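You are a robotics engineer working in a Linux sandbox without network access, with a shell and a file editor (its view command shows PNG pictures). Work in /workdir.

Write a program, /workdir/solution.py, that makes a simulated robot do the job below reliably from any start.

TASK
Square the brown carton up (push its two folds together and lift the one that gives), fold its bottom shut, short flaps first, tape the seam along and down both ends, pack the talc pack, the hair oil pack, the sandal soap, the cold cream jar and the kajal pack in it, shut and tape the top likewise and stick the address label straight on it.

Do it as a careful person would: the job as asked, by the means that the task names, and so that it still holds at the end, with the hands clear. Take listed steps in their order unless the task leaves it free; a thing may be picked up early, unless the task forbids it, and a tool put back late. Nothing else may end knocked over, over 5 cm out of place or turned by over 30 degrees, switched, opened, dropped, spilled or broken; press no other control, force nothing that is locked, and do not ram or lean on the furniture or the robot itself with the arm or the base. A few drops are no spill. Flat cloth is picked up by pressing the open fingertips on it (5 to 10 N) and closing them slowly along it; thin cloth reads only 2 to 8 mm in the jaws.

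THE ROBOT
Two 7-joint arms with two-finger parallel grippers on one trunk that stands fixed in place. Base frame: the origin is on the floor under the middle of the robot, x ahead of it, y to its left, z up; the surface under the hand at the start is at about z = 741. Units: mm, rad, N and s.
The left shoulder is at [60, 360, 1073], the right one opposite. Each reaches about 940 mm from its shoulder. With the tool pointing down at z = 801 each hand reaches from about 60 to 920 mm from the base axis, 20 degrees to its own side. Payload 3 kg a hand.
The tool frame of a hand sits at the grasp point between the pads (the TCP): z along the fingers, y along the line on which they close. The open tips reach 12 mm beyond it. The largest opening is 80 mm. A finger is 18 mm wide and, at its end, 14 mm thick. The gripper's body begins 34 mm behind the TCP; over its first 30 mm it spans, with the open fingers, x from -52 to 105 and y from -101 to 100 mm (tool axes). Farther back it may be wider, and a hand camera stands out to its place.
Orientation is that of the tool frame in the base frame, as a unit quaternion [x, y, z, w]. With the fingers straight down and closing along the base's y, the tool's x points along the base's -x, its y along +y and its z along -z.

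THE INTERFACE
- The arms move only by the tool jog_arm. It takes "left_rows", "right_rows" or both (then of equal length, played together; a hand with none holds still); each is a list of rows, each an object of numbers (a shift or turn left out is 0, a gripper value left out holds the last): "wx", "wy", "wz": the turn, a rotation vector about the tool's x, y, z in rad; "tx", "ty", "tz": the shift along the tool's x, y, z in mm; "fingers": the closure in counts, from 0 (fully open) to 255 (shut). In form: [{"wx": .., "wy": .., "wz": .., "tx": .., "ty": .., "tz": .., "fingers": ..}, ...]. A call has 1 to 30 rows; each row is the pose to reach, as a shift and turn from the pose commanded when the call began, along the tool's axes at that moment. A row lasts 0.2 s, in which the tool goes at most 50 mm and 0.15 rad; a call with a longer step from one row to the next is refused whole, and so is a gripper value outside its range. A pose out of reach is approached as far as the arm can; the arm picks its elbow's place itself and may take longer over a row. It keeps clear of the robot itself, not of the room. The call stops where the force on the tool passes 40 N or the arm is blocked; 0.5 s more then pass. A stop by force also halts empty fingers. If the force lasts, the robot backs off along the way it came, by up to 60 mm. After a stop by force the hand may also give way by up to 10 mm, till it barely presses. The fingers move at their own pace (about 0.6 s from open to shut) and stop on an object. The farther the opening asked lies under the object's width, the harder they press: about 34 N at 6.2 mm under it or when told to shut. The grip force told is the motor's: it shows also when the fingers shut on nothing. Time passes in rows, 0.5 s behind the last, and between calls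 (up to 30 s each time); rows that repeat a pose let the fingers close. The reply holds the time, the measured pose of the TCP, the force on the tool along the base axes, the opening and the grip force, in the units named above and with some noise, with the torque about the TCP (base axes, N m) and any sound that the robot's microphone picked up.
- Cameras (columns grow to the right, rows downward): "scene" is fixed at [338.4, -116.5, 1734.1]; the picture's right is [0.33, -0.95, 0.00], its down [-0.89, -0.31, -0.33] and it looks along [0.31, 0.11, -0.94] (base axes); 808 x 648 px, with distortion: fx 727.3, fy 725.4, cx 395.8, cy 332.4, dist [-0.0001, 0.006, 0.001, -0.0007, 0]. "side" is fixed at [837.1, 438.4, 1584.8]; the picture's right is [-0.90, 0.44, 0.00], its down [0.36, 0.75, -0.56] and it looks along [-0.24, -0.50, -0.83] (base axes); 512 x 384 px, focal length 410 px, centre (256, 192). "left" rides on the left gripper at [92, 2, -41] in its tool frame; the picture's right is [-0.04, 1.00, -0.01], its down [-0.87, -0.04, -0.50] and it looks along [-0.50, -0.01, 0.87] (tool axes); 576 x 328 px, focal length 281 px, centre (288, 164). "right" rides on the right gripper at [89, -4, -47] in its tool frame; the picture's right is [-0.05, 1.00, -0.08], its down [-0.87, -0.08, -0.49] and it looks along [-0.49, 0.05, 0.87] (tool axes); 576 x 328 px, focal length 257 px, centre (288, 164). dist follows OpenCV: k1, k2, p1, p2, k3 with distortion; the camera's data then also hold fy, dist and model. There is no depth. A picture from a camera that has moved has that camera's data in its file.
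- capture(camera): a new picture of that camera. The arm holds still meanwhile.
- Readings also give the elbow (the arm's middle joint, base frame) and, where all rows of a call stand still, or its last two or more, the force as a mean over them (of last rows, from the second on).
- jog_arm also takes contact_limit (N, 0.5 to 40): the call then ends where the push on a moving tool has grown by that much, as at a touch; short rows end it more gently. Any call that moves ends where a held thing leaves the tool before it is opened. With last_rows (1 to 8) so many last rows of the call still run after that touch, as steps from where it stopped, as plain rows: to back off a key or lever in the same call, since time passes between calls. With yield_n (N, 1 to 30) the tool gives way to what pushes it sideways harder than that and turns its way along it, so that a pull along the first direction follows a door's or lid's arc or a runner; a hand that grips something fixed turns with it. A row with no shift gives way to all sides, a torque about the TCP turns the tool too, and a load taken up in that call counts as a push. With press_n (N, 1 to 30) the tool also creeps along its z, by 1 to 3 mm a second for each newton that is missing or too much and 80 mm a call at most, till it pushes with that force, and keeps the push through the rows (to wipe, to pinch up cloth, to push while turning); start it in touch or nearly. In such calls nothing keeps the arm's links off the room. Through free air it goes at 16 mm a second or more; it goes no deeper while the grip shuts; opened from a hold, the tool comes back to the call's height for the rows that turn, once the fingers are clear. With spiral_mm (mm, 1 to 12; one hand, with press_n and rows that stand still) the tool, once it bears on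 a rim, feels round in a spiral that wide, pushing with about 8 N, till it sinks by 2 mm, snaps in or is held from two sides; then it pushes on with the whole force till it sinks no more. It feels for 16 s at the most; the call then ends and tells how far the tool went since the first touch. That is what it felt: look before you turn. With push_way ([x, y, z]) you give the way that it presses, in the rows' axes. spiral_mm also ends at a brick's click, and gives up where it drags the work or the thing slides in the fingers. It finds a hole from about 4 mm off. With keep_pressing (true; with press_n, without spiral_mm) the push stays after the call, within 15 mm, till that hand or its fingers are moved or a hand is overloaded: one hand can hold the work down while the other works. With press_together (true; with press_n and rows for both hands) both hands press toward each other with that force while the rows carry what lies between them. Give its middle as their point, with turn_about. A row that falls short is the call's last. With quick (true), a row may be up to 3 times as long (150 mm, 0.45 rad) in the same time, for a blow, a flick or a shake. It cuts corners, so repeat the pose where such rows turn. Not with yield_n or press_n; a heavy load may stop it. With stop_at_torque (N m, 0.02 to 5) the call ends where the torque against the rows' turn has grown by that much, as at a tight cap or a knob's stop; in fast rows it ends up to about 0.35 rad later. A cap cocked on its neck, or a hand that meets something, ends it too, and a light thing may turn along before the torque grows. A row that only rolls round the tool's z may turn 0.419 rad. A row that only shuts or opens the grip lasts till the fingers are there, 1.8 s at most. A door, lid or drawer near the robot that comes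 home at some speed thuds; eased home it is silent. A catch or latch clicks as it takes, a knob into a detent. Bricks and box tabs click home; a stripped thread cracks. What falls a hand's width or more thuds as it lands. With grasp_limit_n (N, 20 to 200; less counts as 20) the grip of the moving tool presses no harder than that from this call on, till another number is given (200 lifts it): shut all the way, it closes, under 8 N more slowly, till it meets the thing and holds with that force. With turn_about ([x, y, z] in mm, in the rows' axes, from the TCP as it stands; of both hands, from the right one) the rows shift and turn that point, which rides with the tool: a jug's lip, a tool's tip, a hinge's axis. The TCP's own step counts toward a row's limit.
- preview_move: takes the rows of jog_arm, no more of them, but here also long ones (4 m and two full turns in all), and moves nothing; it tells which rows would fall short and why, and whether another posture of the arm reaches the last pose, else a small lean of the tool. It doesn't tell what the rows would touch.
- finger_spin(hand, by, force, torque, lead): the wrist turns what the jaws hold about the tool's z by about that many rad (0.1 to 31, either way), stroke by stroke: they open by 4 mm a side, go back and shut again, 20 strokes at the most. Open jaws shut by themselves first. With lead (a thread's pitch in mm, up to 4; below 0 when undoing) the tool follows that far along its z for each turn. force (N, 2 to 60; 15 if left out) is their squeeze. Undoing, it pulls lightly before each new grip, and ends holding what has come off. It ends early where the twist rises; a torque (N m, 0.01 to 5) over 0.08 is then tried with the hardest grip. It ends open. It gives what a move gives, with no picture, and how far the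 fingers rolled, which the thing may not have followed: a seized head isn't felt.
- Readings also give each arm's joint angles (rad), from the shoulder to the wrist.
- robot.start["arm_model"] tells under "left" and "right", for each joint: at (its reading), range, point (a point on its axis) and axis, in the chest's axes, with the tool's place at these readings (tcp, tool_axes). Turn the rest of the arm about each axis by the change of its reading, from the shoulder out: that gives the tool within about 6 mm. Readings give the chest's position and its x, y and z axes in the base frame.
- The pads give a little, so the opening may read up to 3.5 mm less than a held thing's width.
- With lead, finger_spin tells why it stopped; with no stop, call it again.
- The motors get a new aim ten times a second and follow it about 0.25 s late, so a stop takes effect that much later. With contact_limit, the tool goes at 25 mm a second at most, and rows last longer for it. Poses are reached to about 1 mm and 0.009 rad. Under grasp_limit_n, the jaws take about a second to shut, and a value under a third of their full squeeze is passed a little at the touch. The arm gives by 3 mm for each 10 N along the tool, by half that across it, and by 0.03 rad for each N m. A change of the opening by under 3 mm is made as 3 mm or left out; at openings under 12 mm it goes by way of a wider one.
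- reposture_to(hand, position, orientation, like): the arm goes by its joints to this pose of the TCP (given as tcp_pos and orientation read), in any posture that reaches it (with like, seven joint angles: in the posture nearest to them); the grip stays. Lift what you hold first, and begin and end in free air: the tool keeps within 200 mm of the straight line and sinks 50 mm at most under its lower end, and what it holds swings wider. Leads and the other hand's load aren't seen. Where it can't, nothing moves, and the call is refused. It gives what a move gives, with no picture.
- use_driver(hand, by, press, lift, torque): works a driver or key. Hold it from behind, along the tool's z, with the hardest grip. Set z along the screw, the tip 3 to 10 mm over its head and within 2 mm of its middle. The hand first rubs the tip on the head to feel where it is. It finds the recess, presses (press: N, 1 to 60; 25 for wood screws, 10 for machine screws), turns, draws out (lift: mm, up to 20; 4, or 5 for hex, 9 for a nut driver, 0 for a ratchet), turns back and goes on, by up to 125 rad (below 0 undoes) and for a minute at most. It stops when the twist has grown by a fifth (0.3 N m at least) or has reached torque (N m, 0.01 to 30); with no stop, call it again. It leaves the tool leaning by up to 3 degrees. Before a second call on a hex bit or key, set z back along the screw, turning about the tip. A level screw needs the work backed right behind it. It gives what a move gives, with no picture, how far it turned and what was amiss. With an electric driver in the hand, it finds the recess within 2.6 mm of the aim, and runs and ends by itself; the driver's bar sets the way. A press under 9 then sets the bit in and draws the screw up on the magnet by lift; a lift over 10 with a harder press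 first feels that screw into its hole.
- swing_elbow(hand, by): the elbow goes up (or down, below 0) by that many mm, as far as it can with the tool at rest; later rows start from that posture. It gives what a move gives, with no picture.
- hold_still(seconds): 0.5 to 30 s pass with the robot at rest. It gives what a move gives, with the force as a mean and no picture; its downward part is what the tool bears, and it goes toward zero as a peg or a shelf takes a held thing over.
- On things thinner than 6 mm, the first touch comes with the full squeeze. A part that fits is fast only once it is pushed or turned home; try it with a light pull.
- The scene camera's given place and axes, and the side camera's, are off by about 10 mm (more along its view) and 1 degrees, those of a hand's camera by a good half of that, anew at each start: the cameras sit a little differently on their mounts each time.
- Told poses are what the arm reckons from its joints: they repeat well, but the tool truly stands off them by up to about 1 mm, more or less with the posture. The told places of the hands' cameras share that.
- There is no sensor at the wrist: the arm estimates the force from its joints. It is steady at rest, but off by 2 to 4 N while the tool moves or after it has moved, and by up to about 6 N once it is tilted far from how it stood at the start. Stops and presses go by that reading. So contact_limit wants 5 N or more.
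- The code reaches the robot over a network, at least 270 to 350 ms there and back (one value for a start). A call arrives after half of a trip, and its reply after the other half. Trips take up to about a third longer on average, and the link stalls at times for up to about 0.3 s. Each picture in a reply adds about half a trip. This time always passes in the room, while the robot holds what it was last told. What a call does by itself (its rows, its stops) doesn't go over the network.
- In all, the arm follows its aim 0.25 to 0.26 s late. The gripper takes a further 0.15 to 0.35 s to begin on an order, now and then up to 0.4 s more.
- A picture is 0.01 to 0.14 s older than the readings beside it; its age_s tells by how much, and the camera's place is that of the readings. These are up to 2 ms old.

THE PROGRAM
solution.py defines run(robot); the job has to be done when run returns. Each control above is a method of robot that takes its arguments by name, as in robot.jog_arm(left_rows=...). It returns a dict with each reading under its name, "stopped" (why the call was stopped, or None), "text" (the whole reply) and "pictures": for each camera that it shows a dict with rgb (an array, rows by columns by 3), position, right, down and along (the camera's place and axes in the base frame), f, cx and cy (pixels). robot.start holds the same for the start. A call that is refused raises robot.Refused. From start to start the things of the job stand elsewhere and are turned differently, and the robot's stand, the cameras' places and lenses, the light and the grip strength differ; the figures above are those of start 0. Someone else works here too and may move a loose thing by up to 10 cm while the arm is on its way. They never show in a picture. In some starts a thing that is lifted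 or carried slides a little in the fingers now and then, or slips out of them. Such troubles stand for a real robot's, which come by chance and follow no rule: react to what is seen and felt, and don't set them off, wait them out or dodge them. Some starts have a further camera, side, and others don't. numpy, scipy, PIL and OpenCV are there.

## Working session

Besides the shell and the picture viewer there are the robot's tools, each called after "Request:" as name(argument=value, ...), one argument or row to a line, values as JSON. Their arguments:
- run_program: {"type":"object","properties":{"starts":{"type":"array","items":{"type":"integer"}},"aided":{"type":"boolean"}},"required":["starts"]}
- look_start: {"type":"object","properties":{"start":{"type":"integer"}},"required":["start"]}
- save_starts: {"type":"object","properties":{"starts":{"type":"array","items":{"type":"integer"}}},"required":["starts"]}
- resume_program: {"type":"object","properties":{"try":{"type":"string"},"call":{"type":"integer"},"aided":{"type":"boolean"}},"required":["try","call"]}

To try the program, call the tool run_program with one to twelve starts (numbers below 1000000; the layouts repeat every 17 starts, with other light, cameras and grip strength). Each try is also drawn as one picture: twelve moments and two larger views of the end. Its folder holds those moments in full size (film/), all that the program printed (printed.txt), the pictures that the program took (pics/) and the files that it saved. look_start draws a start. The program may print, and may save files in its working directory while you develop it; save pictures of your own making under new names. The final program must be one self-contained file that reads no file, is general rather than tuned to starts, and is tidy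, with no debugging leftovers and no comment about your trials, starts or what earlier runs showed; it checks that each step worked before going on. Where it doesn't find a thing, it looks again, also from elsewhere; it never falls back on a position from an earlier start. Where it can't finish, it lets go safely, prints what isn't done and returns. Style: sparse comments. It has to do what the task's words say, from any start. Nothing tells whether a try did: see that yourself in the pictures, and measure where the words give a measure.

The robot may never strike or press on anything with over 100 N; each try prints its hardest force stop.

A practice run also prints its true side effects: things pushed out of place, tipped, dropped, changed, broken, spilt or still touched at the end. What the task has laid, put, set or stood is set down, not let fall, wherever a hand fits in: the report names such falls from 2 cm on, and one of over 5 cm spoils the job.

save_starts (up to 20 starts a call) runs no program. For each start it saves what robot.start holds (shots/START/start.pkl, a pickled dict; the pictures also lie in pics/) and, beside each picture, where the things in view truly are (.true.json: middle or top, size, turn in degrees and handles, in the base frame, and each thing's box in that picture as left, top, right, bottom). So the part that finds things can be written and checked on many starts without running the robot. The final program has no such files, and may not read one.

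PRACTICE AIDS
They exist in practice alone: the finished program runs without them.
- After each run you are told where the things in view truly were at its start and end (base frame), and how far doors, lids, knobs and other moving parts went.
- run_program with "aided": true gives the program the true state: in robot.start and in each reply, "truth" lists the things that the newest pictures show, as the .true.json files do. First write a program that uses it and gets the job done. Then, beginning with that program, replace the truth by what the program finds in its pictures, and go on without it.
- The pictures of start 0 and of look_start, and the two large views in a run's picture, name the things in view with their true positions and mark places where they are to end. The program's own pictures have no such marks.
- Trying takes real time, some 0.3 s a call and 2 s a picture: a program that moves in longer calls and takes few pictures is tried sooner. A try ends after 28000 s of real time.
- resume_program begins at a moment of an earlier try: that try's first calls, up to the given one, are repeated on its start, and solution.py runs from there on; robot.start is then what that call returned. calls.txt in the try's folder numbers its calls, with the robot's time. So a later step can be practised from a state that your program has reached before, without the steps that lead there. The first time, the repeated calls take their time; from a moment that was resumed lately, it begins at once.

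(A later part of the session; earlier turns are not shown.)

```bash
cd /workdir && cat src/c_cam.py src/d_shapes.py src/e_carton.py
```

```text
# ---------------------------------------------------------------- cameras

class View:
    def __init__(self, picture, name=""):
        self.name = name
        self.rgb = np.ascontiguousarray(picture["rgb"], np.uint8)
        axes = np.column_stack([picture["right"], picture["down"], picture["along"]])
        self.T = pose(picture["position"], Rotation.from_matrix(axes).as_matrix())
        self.f = np.array([picture["f"], picture.get("fy") or picture["f"]], float)
        self.c = np.array([picture["cx"], picture["cy"]], float) - 0.5
        dist = picture.get("dist")
        self.dist = np.zeros(5) if dist is None else np.r_[np.asarray(dist, float), np.zeros(5)][:5]
        self.size = self.rgb.shape[1::-1]

    def distort(self, xy):
        k1, k2, p1, p2, k3 = self.dist
        x, y = xy[..., 0], xy[..., 1]
        r2 = np.minimum(x * x + y * y, 3.0)
        k = 1 + r2 * (k1 + r2 * (k2 + r2 * k3))
        return np.stack([x * k + 2 * p1 * x * y + p2 * (r2 + 2 * x * x), y * k + p1 * (r2 + 2 * y * y) + 2 * p2 * x * y], -1)

    def project(self, points):
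        q = apply(inv(self.T), points)
        xy = q[..., :2] / np.maximum(q[..., 2:], 1e-3)
        return np.clip((self.distort(xy) if self.dist.any() else xy) * self.f + self.c, -2e4, 2e4)

    def rays(self, pixels):
        seen = (np.asarray(pixels, float) - self.c) / self.f
        xy = seen
        for _ in range(6 if self.dist.any() else 0):
            xy = xy + seen - self.distort(xy)
        return np.concatenate([xy, np.ones_like(xy[..., :1])], -1) @ self.T[:3, :3].T

    def at_height(self, pixels, z):
        d = self.rays(pixels)
        return self.T[:3, 3] + d * (z - self.T[2, 3]) / d[..., 2:]

    def inside(self, pixels, margin=0):
        return np.all((pixels >= margin) & (pixels <= np.array(self.size) - 1 - margin), -1)

    def plan(self, frame, xs, ys, image=None):
        """The picture as it falls on the xy plane of frame, indexed by x, then y."""
        grid = np.stack([*np.meshgrid(xs, ys, indexing="ij"), np.zeros((len(xs), len(ys)))], -1)
        pixels = self.project(apply(frame, grid)).astype(np.float32)
        return cv2.remap(self.rgb if image is None else image, pixels, None, cv2.INTER_LINEAR), self.inside(pixels)


# ---------------------------------------------------------------- shapes

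def lattice(xs, ys, zs, pitch=13.0):
    axes = [np.linspace(a, b, int(np.ceil(abs(b - a) / pitch)) + 1) for a, b in (xs, ys, zs)]
    return np.stack(np.meshgrid(*axes), -1).reshape(-1, 3)


HAND = np.vstack([lattice((-18, 18), (-101, 101), (-34, -100), 19), lattice((80, 105), (-14, 14), (-41, -80), 28),
                  lattice((-52, -30), (-21, 21), (-40, -82), 22), lattice((-45, 45), (-88, 45), (-105, -260), 45)])
FINGER = np.array([(x, y, z) for x in (-9, 0, 9) for y, z in ((0, 12), (14, 12), (18, -2), (22, -16), (26, -30))], float)
WRIST = lattice((-55, 55), (-55, 55), (-60, 0), 37)


def finger(side, opening):
    return (FINGER + opening / 2 * EY) * (1, side, 1)


def outline(chain, T, opening, sides=(1, -1)):
    """Points on a hand and its wrist."""
    return np.vstack([apply(T, np.vstack([HAND] + [finger(s, opening) for s in sides])), chain.wrist(T) + WRIST])


class Block:
    """Something on the table: a frame under its middle, x along its length, and its size."""

    def __init__(self, T, size):
        self.T, self.size = T, np.array(size, float)

    def distance(self, points):
        p = np.abs(apply(inv(self.T), points)) - self.size * (0.5, 0.5, 1)
        return np.linalg.norm(np.maximum(p, 0), axis=-1) + np.minimum(p.max(-1), 0)

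    def grown(self, by):
        return Block(self.T, self.size + (2 * by, 2 * by, 0))

    def footprint(self):
        x, y = self.size[:2] / 2
        return apply(self.T, lattice((-x, x), (-y, y), (0, 0)))


def clearance(points, blocks):
    return min((b.distance(points).min() for b in blocks), default=np.inf)


# ---------------------------------------------------------------- the carton
# A carton's frame lies on the table under its middle, y along its length. Lying, its opening faces along x.

END, SIDE, FLAP = 114.0, 79.0, 76.0
UPRIGHT, INVERTED = 100.0, 174.0
ACROSS = flat_pose(0, 0, 0, -90)


def fences(K, half, z, tilt, roll=0.0, x=0.0):
    """Both hands with their open fingertips against two opposite walls; tilt is from level, for each or both."""
    return {h: K @ pose((x, 0, z), rot(EY, roll)) @ pose((0, s * half, 0), rot(EX, s * t) @ aim(-s * EY, EZ))
            @ pose((-7, 0, -12)) for (h, s), t in zip(SIDES, np.broadcast_to(tilt, 2))}


def flap_axes(outward, angle):
    """Along a flap from its crease, and out of its outer face; 0 is upright, 90 shut."""
    return EZ * cos(angle) - outward * sin(angle), outward * cos(angle) + EZ * sin(angle)


def tip_reach(R, normal):
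    return 9 * abs(normal @ R[:, 0]) + 7 * abs(normal @ R[:, 1])


class Carton:
    def __init__(self, arms, eyes):
        self.arms, self.eyes = arms, eyes
        self.K = None

    def blocks(self):
        """What the carton takes up with its top flaps spread."""
        flaps = [Block(self.K @ flat_pose(0, 0, 0, yaw) @ pose((half, 0, UPRIGHT), rot(EY, 38)), (14, 2 * width + 8, FLAP + 4))
                 for yaw, half, width in ((0, SIDE, END), (90, END, SIDE), (180, SIDE, END), (270, END, SIDE))]
        return flaps + [Block(self.K, (2 * SIDE + 8, 2 * END + 8, UPRIGHT + 60))]

    def drag(self, goal):
        arms = self.arms
        for attempt in range(7):
            F = self.eyes.flat()
            off = inv(goal) @ F
            if np.linalg.norm(off[:2, 3]) < 12 + 2 * attempt and abs(heading(off[:, 0])) < 4 + attempt:
                return F
            hold = pose((-20, 0, 25), DOWN)
            arms.bring("right", [F @ hold, goal @ hold], 80)
            arms.go({"right": shifted(F @ hold, 12 * EZ)}, step=30)
            arms.move({"right": shifted(F @ hold, -10 * EZ)}, step=3, contact_limit=5)
            arms.move({"right": goal @ inv(F) @ arms.cmd["right"]}, step=8, turn=0.03, press_n=7)
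        raise Failed("the flat carton doesn't slide to where both hands reach it")

    def square(self, F, goal):
        """Pushes the folds together, lifts the right one and leans the walls past square, so that they stay up."""
        arms = self.arms

        def left(F, y, z, lean):
            return F @ pose((0, y, z), rot(EX, -lean) @ aim(-EZ, EY)) @ pose((9, 0, -12))

        def right(F, y, z):
            return F @ pose((0, y, z), rot(EX, 14) @ DOWN) @ pose((0, 30, -12))

        def rising(a, radius=None):
            s = np.interp(a, (25, 68), (0, 1))
            G, radius = blend(F, goal, s), radius or np.interp(a, (25, 45, 100, 120), (142, 146, 146, 150))
            return {"left": left(G, np.interp(a, (25, 45, 68), (177, 182, 186)), floor["left"] + 1 + 5 * s, 4 + 21 * s),
                    "right": right(G, -35 - radius * cos(a), floor["right"] + level + radius * sin(a))}

        def beside(z):
            return {"left": left(F, 196, z, 4), "right": right(F, -196, z + 2)}

        def squeeze():
            return (arms.force("left") - arms.force("right")) @ F[:3, 1] / 2

        floor, level = dict.fromkeys(HANDS, 0.0), 0.0
        arms.bring_both([beside(24), rising(90)], 60)
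        arms.go(beside(10), step=5)
        for hand in HANDS:
            if not arms.move({hand: beside(-8)[hand]}, step=1, contact_limit=6):
                raise Failed("the table isn't felt beside the carton")
            floor[hand] = arms.cmd[hand][2, 3] - beside(0)[hand][2, 3] + 2 * (hand == "right")
            arms.go({hand: shifted(arms.cmd[hand], 2 * EZ)})
        for level in (-0.7, -1.8, 0.4, -2.8):
            arms.go(rising(2), step=2)
            pushed = squeeze()
            if not arms.move([rising(a) for a in (4, 8, 13, 19, 25)], step=2.2) and 6 < squeeze() < pushed + 5:
                break
            arms.go([rising(2), beside(floor["left"] + 1)], step=3)
        else:
            raise Failed("neither fold of the carton gives")
        arms.go([rising(a) for a in range(30, 91, 5)], step=6)
        arms.go({"left": [left(goal, 215, 50, 25), left(goal, 380, 290, 25)]})
        arms.go({"right": [rising(a)["right"] for a in range(95, 131, 5)]}, step=8)
        arms.go({"right": [rising(a, 150)["right"] for a in range(125, 84, -5)]}, step=8)
        arms.go({"right": [rising(72, 152)["right"], rising(68, 200)["right"]]}, step=8)

    def stand(self, K, goal):
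        """Rolls the lying carton onto its top flaps."""
        arms = self.arms
        lying = lambda half, z: fences(K, half, z, 12, -45, -4)
        standing = lambda half, z: fences(goal, half, z, 12, 45, 26)
        arms.bring_both([lying(END + 30, 200), lying(END, 105), standing(END, 128)], 64)
        arms.go(lying(END + 25, 105), step=30)
        arms.go(lying(END - 4, 105), step=4)
        arms.go(lying(END - 4, 180), step=10)
        arms.go([fences(blend(K, goal, s), END - 4, 180, 12, 90 * s - 45, 30 * s - 4) for s in np.linspace(0, 1, 19)], turn=0.03)
        arms.go([standing(END - 4, 140), standing(END - 4, 128)], step=6)
        arms.go([standing(END + 8, 128), standing(END + 40, 150)], step=6)
        self.K = goal

    def shut(self, top, flared):
        """At each end one finger folds and holds the short flap while the other, closing, draws a long flap over it."""
        arms, K = self.arms, self.K @ pose((0, 0, top - 2))

        def hands(short, side, x, long=None, r=50, out=0, up=0):
            poses = {}
            for h, s in SIDES:
                roll, span = 18, 94
                for _ in range(4):
                    R = rot(EY, -side * roll) @ rot(EX, s * 22) @ aim(-s * EY, EZ)
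                    along, face = flap_axes(s * EY, short)
                    tip = (side * x, s * (END - 2 + out), up - 4 + max(roll - 35, 0) / 10) \
                        + np.interp(short, (-40, -5), (50, 26)) * along + face * (2 + tip_reach(R, face) - np.clip(short / 5, 0, 4))
                    if long is not None:
                        along, face = flap_axes(side * EX, long)
                        v = (side * (SIDE - 2), tip[1], 0) + r * along + face * (2 + tip_reach(R, face)) - tip
                        roll, span = deg(np.arctan2(v[2], side * v[0])), min(94, np.linalg.norm(v))
                poses[h] = K @ pose(tip + R[:, 1] * np.sign(R[0, 1]) * side * span / 2, R) @ pose((0, 0, -12))
            return poses, span - 14

        def through(steps, **options):
            arms.go([p for p, _ in steps], opening=[o for _, o in steps], **options)

        first, second, start = (6, 3, 69, 50), (-10, 18, 99, 54), -42 if flared else -7
        arms.bring_both([hands(start, -1, 6, out=35)[0], hands(105, -1, 6, 60)[0], hands(105, 1, 6, 60)[0]], 80)
        through([hands(f, -1, 6) for f in range(start, 106, 7)], step=6)
        for k, (side, (x, g0, g1, r)) in enumerate(((-1, first), (1, first), (1, second), (-1, second))):
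            if k % 2:
                through([hands(80, side, x + 14, out=45, up=10), hands(80, side, x + 14, up=10)], step=8)
            if k:
                through([hands(80, side, x, up=10), hands(105, side, x)], step=6)
            through([hands(105, side, x, g, r) for g in (*range(g0, g1, 3), *range(g1, g1 - 56, -4))], step=2.5)
            through([hands(80, side, x, g1 - 58, r, out=out, up=10) for out in ((0,) if k == 1 else (0, 45))], step=10)
        straddle = lambda y, z: fences(K, y, z, 22)
        arms.go([straddle(140, 105), straddle(68, 105)], opening=80, step=15)
        angles = (30, 45, 60, 75, 90)
        arms.go([straddle(68, 60 * cos(g) + 17) for g in angles], opening=[min(80, 158 - 120 * sin(g)) for g in angles], step=5)
        arms.go([straddle(68, 95), straddle(END + 30, 95)], step=12)

    def slide(self, goal, top):
        """Slides the shut carton by two opposite corners, each between the fingers of a hand; this also centres it."""
        arms, K = self.arms, self.K

        def hands(K, out, up=0):
            yaw = 0.45 * heading(K[:, 0]) - 11 - heading(K[:, 0])
            corner = pose((SIDE - 25 * cos(yaw), END + 25 * sin(yaw), top - 22 + up), rot(EZ, yaw)) @ pose((0, out + 2.5, 0))
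            return {h: K @ flat_pose(0, 0, 0, 90 - 90 * s) @ corner @ pose(R=rot(EX, 42 - 6 * s) @ aim(-EY, EZ))
                    @ pose((-7, 0, -12)) for h, s in SIDES}

        arms.bring_both([hands(K, 50, 30), hands(K, 0), hands(goal, 0), hands(goal, 40, 40)], 50)
        arms.go(hands(K, 25), step=10)
        arms.go(hands(K, 0), step=3)
        arms.go([hands(blend(K, goal, s), 0) for s in np.linspace(0, 1, 25)], step=8)
        arms.go([hands(goal, 10), hands(goal, 40, 40)], step=6)
        self.K = goal

    def turn_over(self, goal):
        """Takes the carton by its long walls, which face the hands, and sets it on its taped bottom."""
        arms, start, end = self.arms, self.K @ ACROSS, goal @ ACROSS

        def hands(K, half, z, roll):
            tilt = 10 * cos(roll)
            edge = 7 * np.sign(tilt)
            return {h: K @ pose((0, 0, z), rot(EY, roll)) @ pose((0, s * half, edge), rot(EX, s * tilt) @ aim(-s * EY, EZ))
                    @ pose((-edge, 0, -12)) for h, s in SIDES}

        low, held = 102, SIDE - 5
        turning = [hands(blend(end, start, -roll / 180), held, 205, roll) for roll in range(-180, 1, 5)]
        arms.bring_both([hands(start, SIDE + 25, 200, -180)] + turning[::6] + [hands(end, held, INVERTED - low, 0)], 80)
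        arms.go(hands(start, SIDE + 22, low, -180), step=25)
        arms.go(hands(start, held, low, -180), step=4)
        arms.go(turning, step=12, turn=0.045)
        arms.go(hands(end, held, INVERTED - low + 12, 0), step=12)
        arms.go(hands(end, held, INVERTED - low + 1, 0), step=3)
        arms.go(hands(end, SIDE + 8, INVERTED - low + 1, 0), step=3)
        arms.go(hands(end, SIDE + 60, 220, 0), step=30)
        self.K = goal

    def swing(self, goal):
        """Turns the open carton round by its near short flap."""
        arms, goal = self.arms, goal @ flat_pose(0, 0, 0, 180)
        hold = pose((0, END - 2, UPRIGHT + FLAP - 22), DOWN)
        way = [blend(self.K, goal, s) @ hold for s in np.linspace(0, 1, 20)]
        arms.bring("right", way, 36)
        arms.go({"right": way[0]}, step=20)
        arms.grip("right", 0, grasp_limit_n=20)
        arms.go({"right": way}, step=10, turn=0.06)
        arms.grip("right", 36)
        self.K = goal @ flat_pose(0, 0, 0, 180)

    def spread(self, K, half, tilts, bend):
        """Hooks two opposite flaps from inside and bends them outward."""
        arms = self.arms

        def hands(angle, up=0):
            poses = {}
            for (h, s), tilt in zip(SIDES, tilts):
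                R = rot(EX, s * tilt) @ aim(-s * EY, -EZ)
                along, face = flap_axes(s * EY, angle)
                behind = 20 * max(sin(90 - tilt + angle), 0)
                tip = (0, s * (half - 2), UPRIGHT - 6 + up) + 56 * along - face * (2 + tip_reach(R, face) + behind)
                poses[h] = K @ pose(tip, R) @ pose((0, 0, -12))
            return poses

        arms.bring_both([hands(10, 60), hands(10), hands(-bend)], 80)
        arms.go(hands(10), step=15)
        arms.go([hands(-f) for f in (*np.linspace(-5, bend, 14), *np.linspace(bend - 6, 12, 7))], step=7)
        arms.go(hands(-12, 80), step=20)

    def unspread(self, side, goal, bend):
        """Pinches a spread long flap and bends it back upright; the carton follows to goal."""
        arms = self.arms

        def hold(K, angle, out=0):
            return K @ pose((side * (SIDE - 2 + out), 0, UPRIGHT - 2), rot(EY, -side * angle)) @ pose((0, 0, 59 - out / 4), aim(-EZ, -EY))

        way = [hold(goal, angle) for angle in np.linspace(0, bend, 8)]
        arms.bring("right", [hold(self.K, 0, 36)] + way, 80)
        arms.go({"right": hold(self.K, 0, 36)}, step=20)
        arms.grip("right", 24, grasp_limit_n=200)
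        arms.go({"right": hold(self.K, 0)}, step=8, opening=0)
        arms.go({"right": way}, step=8, turn=0.06)
        arms.go({"right": way[::-1]}, step=8, turn=0.1)
        arms.grip("right", 40)
        self.K = goal
```

```bash
cd /workdir && cat src/f_tape.py src/g_goods.py
```

```text
# ---------------------------------------------------------------- the tape gun
# Its frame lies in the middle of the handle, x toward the head, z up as it lies.

HANDLE_Z = 29.0
ROLLER = pose((234, -32, 0))
TAPING_GRIP = pose((43, 0, 0), rot(EY, 9) @ DOWN)


class Gun:
    def __init__(self, arms, eyes):
        self.arms, self.eyes = arms, eyes
        self.G = self.home = None

    def take(self, grip, then):
        arms = self.arms
        self.G = G = self.eyes.gun(self.G)
        arms.bring("right", [G @ grip] + then, 50)
        arms.go({"right": shifted(G @ grip, 45 * EZ)})
        arms.go({"right": G @ grip}, step=5, contact_limit=12)
        if not 17 < arms.grip("right", 0, grasp_limit_n=200) < 27:
            raise Failed("the tape gun's handle isn't in the jaws")

    def lay(self, grip, goal):
        arms = self.arms
        arms.go({"right": shifted(goal @ grip, 22 * EZ)}, step=22, turn=0.08)
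        arms.move({"right": goal @ grip}, step=4, contact_limit=9)
        arms.grip("right", 55)
        arms.go({"right": shifted(goal @ grip, 70 * EZ)}, step=25)
        self.G = goal

    def shift(self, goal):
        grip = pose((45, 0, -3), rot(EX, -8) @ aim(-EZ, -EX))
        self.take(grip, [goal @ grip])
        self.arms.go({"right": shifted(self.G @ grip, 22 * EZ)}, step=10)
        self.lay(grip, goal)

    def tape(self, K):
        """One strip: up the right end, along the seam and down the left end. K lies on the carton's top."""
        arms, park = self.arms, self.G

        def roller(y, z, angle):
            x = -cos(angle) * EY - sin(angle) * EZ
            return K @ pose((0, y, z), np.column_stack([x, np.cross(-EX, x), -EX])) @ inv(ROLLER) @ TAPING_GRIP

        def straddle(z):
            return K @ pose((0, 68, z), rot(EZ, -15) @ rot(EX, 48) @ aim(-EY, -EZ)) @ pose((-9, 0, -12))

        def anchor(z):
            return K @ pose((62, 0, z), rot(EZ, -90) @ rot(EX, 48) @ aim(-EY, -EZ)) @ pose((-9, 0, -12))

        rips = 0

        def roll(*places):
            nonlocal rips
            arms.heard = []
            arms.go({"right": [roller(*p) for p in places]}, step=6, turn=0.06)
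            rips += arms.heard.count("rip")

        def stick(place, stations, depth, deepest, more):
            """Rolls from station to station, pressing deeper wherever no tape is heard to come off."""
            for station in stations:
                before = rips
                roll(place(station, depth))
                while rips == before and depth < deepest:
                    depth += more
                    roll(place(station, depth))
                print(f" {station:.0f}:{depth:.1f}:{rips}", end="")
            return depth

        def hold(place):
            free = arms.force("left")[2]
            arms.go({"left": place(-8)}, step=6)
            push = arms.force("left")[2] - free
            arms.go({"left": place(-8 - np.clip(24 - push, 0, 18) / 1.7)}, step=3); print("   hold", push, arms.force("left"))

        stroke = [roller(-145, -45, 95), roller(-END, 12, 95), roller(END, 12, 65), roller(126, -45, 28)]
        self.take(TAPING_GRIP, [])
        arms.bring("left", [straddle(0), anchor(0)], 80)
        arms.go({"left": straddle(75)})
        hold(straddle)
        arms.bring("right", [roller(-145, 30, 92)] + stroke, step=25, turn=0.08)
        arms.go({"right": stroke[0]}, step=20)
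        depth = stick(lambda z, d: (-126 + d, z, 95), (-44, -28, -9), 1, 12, 1.5)
        roll((-126 + depth, -2, 95), (-123, 7, 95), (-120, 11, 95), (-END, 14, 95))
        top = lambda y, d: (y, 12 - d, np.interp(y, (0, 100), (95, 70)))
        stations = np.linspace(-105, 105, 12)
        depth = stick(top, stations[:4], -1, 8, 0.8)
        arms.go({"left": [straddle(25), anchor(25)]}, step=20)
        hold(anchor)
        stick(top, stations[4:], depth, 8, 0.8)
        roll((END, 13, 58), (122, 10, 46), (126, 3, 36))
        depth = stick(lambda z, d: (126 - d, z, 28), (-9, -27, -43), 1, 12, 1.5)
        for angle in (34, 39, 44, 49, 54, 59):
            roll((126 - depth, -58, angle)); print(" cut", angle, end="")
            if "snap" in arms.heard:
                break
        arms.go({"right": [roller(150, -50, 60), roller(150, 70, 70)]}, step=12)
        arms.go({"left": anchor(60)}, step=15)
        arms.bring("right", [park @ TAPING_GRIP], step=25, turn=0.08)
        self.lay(TAPING_GRIP, park)


# ---------------------------------------------------------------- the goods

TALC, OIL, SOAP, JAR, KAJAL = GOODS = ("talc pack", "hair oil pack", "sandal soap", "cold cream jar", "kajal pack")
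PACKING = [(22, 0)]
SHIFTING = [(0, 0), (16, 0), (32, 0), (44, 0), (0, 13), (0, -13), (24, 13), (24, -13)]
FARTHEST = 880.0


def hold_on(size, yaw, lean, roll=0):
    """The tool in a thing's frame, closing across it and leaning back from the camera's side."""
    height = max(size[2] - 2 - 6 * bool(roll), 17.0 + (size[1] / 2 + 22) * abs(sin(roll)))
    ahead = max(lean - 22, 0) / 2 * (size[0] > 1.2 * size[1])
    return flat_pose(0, 0, 0, yaw) @ pose((ahead, 0, height), rot(EX, roll) @ rot(EY, -lean) @ aim(-EZ, EX))


class Planner:
    """Finds how a hand gets at a good among the other loose and the fixed things."""

    def __init__(self, arms, on_table, loose, fixed):
        self.arms, self.on_table, self.loose, self.fixed = arms, on_table, loose, fixed
        self.later = self

    def foresee(self, carton):
        """Plans with the carton as it will stand, and returns room round the goods that it would shut off."""
        self.later, room = Planner(self.arms, self.on_table, self.loose, {**self.fixed, "carton": carton}), []
        for name, thing in self.loose.items():
            alone = Planner(self.arms, self.on_table, {name: thing}, self.later.fixed)
            beyond = np.linalg.norm((thing.T[:3, 3] - self.arms.chain["left"].shoulder)[:2]) > 872 and thing.T[1, 3] < 70
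            if beyond and not alone.holds(name, thing.T, HANDS, SHIFTING, 9):
                room.append(Block(pose(thing.T[:3, 3] - 80 * EY), (120, 200, 100)))
        return room

    def others(self, name):
        return [b for n, b in self.loose.items() if n != name] + sum(self.fixed.values(), [])

    def holds(self, name, T, hands, slants, slack=0.0):
        """The hands and holds that reach the thing within slack of T and keep clear of all else, the easiest first."""
        size, others, found = self.loose[name].size, [b.grown(slack) for b in self.others(name)], []
        for hand, (lean, roll), yaw in product(hands, slants, range(0, 360, 20 if name == JAR else 180)):
            chain, tool = self.arms.chain[hand], T @ hold_on(size, yaw, lean, roll)
            if chain.span(tool) < 702 - 1.5 * slack:
                room = clearance(outline(chain, tool, size[1] + 16), others)
                if room >= 3:
                    cost = max(chain.span(tool), 620) / 10 + lean / 10 + abs(roll) / 3 - min(room, 15)
                    found.append((cost, hand, (yaw, lean, roll)))
        return [f[1:] for f in sorted(found)]

    def packing_hold(self, name, T, slack=0.0):
        holds = (hold_on(self.loose[name].size, *how) for _, how in self.holds(name, T, ["right"], PACKING, slack))
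        return next((hold for hold in holds if self.arms.reaches("right", [T @ hold], 0.05 + slack / 60)), None)

    def spots(self, name, barred, apart):
        """Free places for the thing, the nearest first."""
        thing, others = self.loose[name], self.others(name)
        places = sorted(product(range(520, 880, 20), range(-100, 400, 20)), key=lambda p: np.hypot(*(p - thing.T[:2, 3])))
        for (x, y), yaw in product(places, (0,) if name == JAR else (25, 0, 45, -25, -60)):
            spot = Block(flat_pose(x, y, thing.T[2, 3], yaw), thing.size)
            points = spot.footprint()
            if (points[:, 0].max() < FARTHEST and self.on_table(points) and clearance(points, barred) > 12
                    and clearance(points, others) > apart):
                yield spot.T

    def shift(self, name, barred):
        """A hand, its holds and a place; unless it only has to leave the barred room, one that it can be packed from."""
        thing, others = self.loose[name], self.others(name)
        holds = [(hand, hold_on(thing.size, *how), hold_on(thing.size, *how[:2]))
                 for hand, how in self.holds(name, thing.T, HANDS, SHIFTING)[:8]]
        holds = [h for h in holds if self.arms.reaches(h[0], [thing.T @ h[1]])]
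        for choosy, apart in product((True, False) if barred else (True,), (30, 12) if holds else ()):
            for spot in self.spots(name, barred, apart):
                if choosy and self.later.packing_hold(name, spot, 5) is None:
                    continue
                turns = [spot @ flat_pose(0, 0, 0, yaw) for yaw in range(0, 360, 30 if name == JAR else 180)]
                for (hand, hold, down), T in product(holds, sorted(turns, key=lambda T: gap(T, thing.T)[1])):
                    chain = self.arms.chain[hand]
                    if (chain.span(T @ down) < 685 and clearance(outline(chain, T @ down, thing.size[1] + 16), others) > 7
                            and gap(T, thing.T)[1] < 2.6 and self.arms.reaches(hand, [thing.T @ hold, T @ down])):
                        return hand, hold, down, T
        return None

    def touches(self, name):
        """Hands, poses and openings that put one pad's edge on the thing's top; a bare fingertip's edge has no grip."""
        thing, found = self.loose[name], []
        for roll, yaw, side, lean, within in product((14, 21, 28), range(0, 360, 15), (1, -1), (0, 10, -10), (24, 17, 11)):
            opening = min(40.0, (thing.size[2] - 4) / sin(roll) - 18)
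            edge = min(thing.size[:2] / 2 / (np.abs(rot(EZ, yaw * (name != JAR))[:2, 0]) + 1e-6))
            hold = (flat_pose(0, 0, thing.size[2], yaw) @ pose((edge - within, 0, 0), rot(EY, roll) @ aim(-EZ, side * EY))
                    @ pose(R=rot(EY, lean)) @ pose((8 * np.sign(lean), side * opening / 2, -12)))
            for hand, chain in self.arms.chain.items():
                if chain.span(thing.T @ hold) < 704:
                    rest = outline(chain, thing.T @ hold, opening, [side])
                    room = min(clearance(rest, self.others(name) + [thing]), rest[:, 2].min() - thing.T[2, 3])
                    if room > 3:
                        found.append((roll / 4 + abs(lean) / 4 - within / 2 - min(room, 8), yaw, hand, hold, opening))
        return [f[1:] for f in sorted(found, key=lambda f: f[0])]

    def draw(self, name):
        """A touch, and a place that it draws the thing to and where that can be gripped."""
        thing, others, touches = self.loose[name], self.others(name), self.touches(name)
        near, far = min(clearance(thing.footprint(), others), 9) - 1, max(thing.footprint()[:, 0].max(), FARTHEST)
        for grips in ((["right"], PACKING), (HANDS, SHIFTING[:3]), (HANDS, SHIFTING)):
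            for distance, course in product(range(20, 170, 15), range(0, 360, 15)):
                way = [shifted(thing.T, d * rot(EZ, course)[:, 0]) for d in np.linspace(0, distance, 6)]
                swept = [Block(T, thing.size).footprint() for T in way]
                if (swept[-1][:, 0].max() > far or clearance(np.vstack(swept), others) < near
                        or not self.on_table(way[-1][None, :3, 3]) or not self.holds(name, way[-1], *grips, 9)):
                    continue
                for yaw, hand, hold, opening in touches:
                    if (abs(wrap(heading(thing.T[:, 0]) + yaw - course)) < 50
                            and all(clearance(outline(self.arms.chain[hand], T @ hold, opening), others) > 3 for T in way)
                            and self.arms.reaches(hand, [way[0] @ hold, way[-1] @ hold])):
                        return hand, hold, opening, way[-1]
        return None


class Goods:
    def __init__(self, arms, eyes):
        self.arms, self.eyes, self.loose = arms, eyes, eyes.goods
        self.plan = Planner(arms, eyes.on_table, eyes.goods, eyes.fixed)

    def hover(self, name, hand, hold, then, opening):
        """Looks at the thing from just before that hold; False if it isn't where it was."""
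        arms, was = self.arms, self.loose[name]
        arms.rest(HANDS[hand == "left"])
        before = was.T @ pose((0, 0, 60)) @ hold @ pose((0, 0, -60))
        arms.bring(hand, [before, was.T @ hold] + then, opening)
        arms.go({hand: before})
        moved, turned = gap(was.T, self.eyes.good(name, hand).T)
        return moved < 8 and turned < 0.15

    def pick(self, name, hand, hold, then):
        arms = self.arms
        if not self.hover(name, hand, hold, then, self.loose[name].size[1] + 16):
            return False
        thing = self.loose[name]
        arms.go({hand: shifted(thing.T @ hold, 45 * EZ)}, step=25)
        if not arms.move({hand: thing.T @ hold}, step=5, contact_limit=8):
            if abs(arms.grip(hand, 0, grasp_limit_n=20) - thing.size[1] + 1) < 6:
                arms.move({hand: shifted(thing.T @ hold, 12 * EZ)}, step=3, holding=True)
                if arms.width(hand) > 10:
                    return True
        arms.grip(hand, thing.size[1] + 16)
        return False

    def shift(self, name, hand, hold, down, spot):
        arms = self.arms
        if self.pick(name, hand, hold, [spot @ down]):
            thing = self.loose[name]
            for height in range(12, 220, 14):
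                way = [shifted(blend(thing.T, spot, s), height * EZ) for s in np.linspace(0, 1, 16)]
                swept = [outline(arms.chain[hand], T @ H, thing.size[1]) for T in way for H in (hold, down)]
                if clearance(np.vstack(swept + [Block(T, thing.size).footprint() for T in way]), self.plan.others(name)) > 10:
                    break
            arms.go({hand: [way[0] @ hold, way[-1] @ down, shifted(spot @ down, 14 * EZ)]}, step=20, turn=0.09)
            arms.move({hand: spot @ down}, step=3, contact_limit=7)
            arms.grip(hand, thing.size[1] + 16)
            arms.go({hand: shifted(spot @ down, 60 * EZ)}, step=20)
            self.loose[name] = Block(spot, thing.size)

    def draw(self, name, hand, hold, opening, spot):
        arms = self.arms
        if self.hover(name, hand, hold, [spot @ hold], opening):
            thing = self.loose[name]
            arms.go({hand: shifted(thing.T @ hold, 30 * EZ)}, step=20)
            arms.move({hand: shifted(thing.T @ hold, -5 * EZ)}, step=2, contact_limit=5)
            arms.move({hand: shifted(arms.cmd[hand], spot[:3, 3] - thing.T[:3, 3])}, step=5, press_n=6,
                      push_way=(-arms.cmd[hand][2, :3]).tolist()); print('   drawn to', spot[:2, 3])
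            arms.go({hand: shifted(arms.cmd[hand], 60 * EZ) @ pose((0, 0, -60))}, step=20)
            self.loose[name] = Block(spot, thing.size)
            self.eyes.good(name, hand)

    def move(self, name, barred):
        plan = self.plan.shift(name, barred)
        if plan:
            self.shift(name, *plan)
        elif not self.plan.holds(name, self.loose[name].T, HANDS, SHIFTING[:1], 9):
            plan = self.plan.draw(name)
            if plan:
                self.draw(name, *plan)
        return bool(plan)

    def ease(self, name, barred):
        """One step toward having the thing where it is wanted: moves it, or else a neighbour."""
        thing = self.loose[name]
        if self.move(name, barred):
            return
        around = Block(pose(thing.T[:3, 3] - 50 * EX), (300, 230, 100))
        for other in sorted(set(self.loose) - {name}, key=lambda n: gap(self.loose[n].T, thing.T)[0]):
            if clearance(self.loose[other].footprint(), [around]) < 0 and self.move(other, barred + [around]):
                return
        raise Failed(f"no hand gets at the {name}")

    def make_room(self, zone, barred):
        for _ in range(14):
            inside = [n for n, b in self.loose.items() if clearance(b.footprint(), zone) < 0]
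            if not inside:
                return
            self.ease(max(inside, key=lambda n: bool(self.plan.holds(n, self.loose[n].T, HANDS, SHIFTING))), zone + barred)
        raise Failed("the goods can't be moved off the place for the carton")

    def pack(self, name, carton, place, roll):
        """Lays the thing across the carton; the hand, which barely fits, rolls to reach toward an end."""
        arms = self.arms
        inside = pose(place, rot(EX, roll) @ rot(EY, -PACKING[0][0]) @ aim(-EZ, EX))
        for _ in range(9):
            hold = self.plan.packing_hold(name, self.loose[name].T)
            if hold is None:
                self.ease(name, [])
            elif self.pick(name, "right", hold, []):
                thing = self.loose.pop(name)
                arms.bring("right", [carton.K @ inside], step=22, turn=0.09)
                arms.go({"right": shifted(carton.K @ inside, 170 * EZ)}, step=22)
                K = carton.K = self.eyes.box(carton.K, name)
                goal = K @ inside
                arms.go({"right": shifted(goal, 85 * EZ)}, step=22)
                why = arms.move({"right": goal}, step=5, contact_limit=12); print('   placed', name, bool(why), gap(arms.cmd['right'], goal)[0], arms.force('right'), arms.joints('right'))
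                arms.grip("right", arms.width("right") + 8)
                arms.go({"right": shifted(arms.cmd["right"], 14 * K[:3, :3] @ rot(EX, roll)[:, 2])}, step=4)
                arms.go({"right": shifted(arms.cmd["right"], 170 * EZ)}, step=20)
                return thing
        raise Failed(f"the {name} can't be picked up")

    def widen(self, K):
        """Opens the fingers between the packs, to make a bed for the next."""
        arms = self.arms
        low = K @ pose((8, 5, 47), rot(EY, -22) @ aim(-EZ, EX))
        arms.go({"right": [shifted(low, 150 * EZ), shifted(low, 90 * EZ)]}, step=25, opening=0)
        why = arms.move({"right": low}, step=5, contact_limit=12); print('   widen', bool(why))
        arms.go({"right": [arms.cmd["right"]] * 12}, opening=np.linspace(15, 68, 12))
        arms.grip("right", 55)
        arms.go({"right": shifted(low, 180 * EZ)}, step=20)
```

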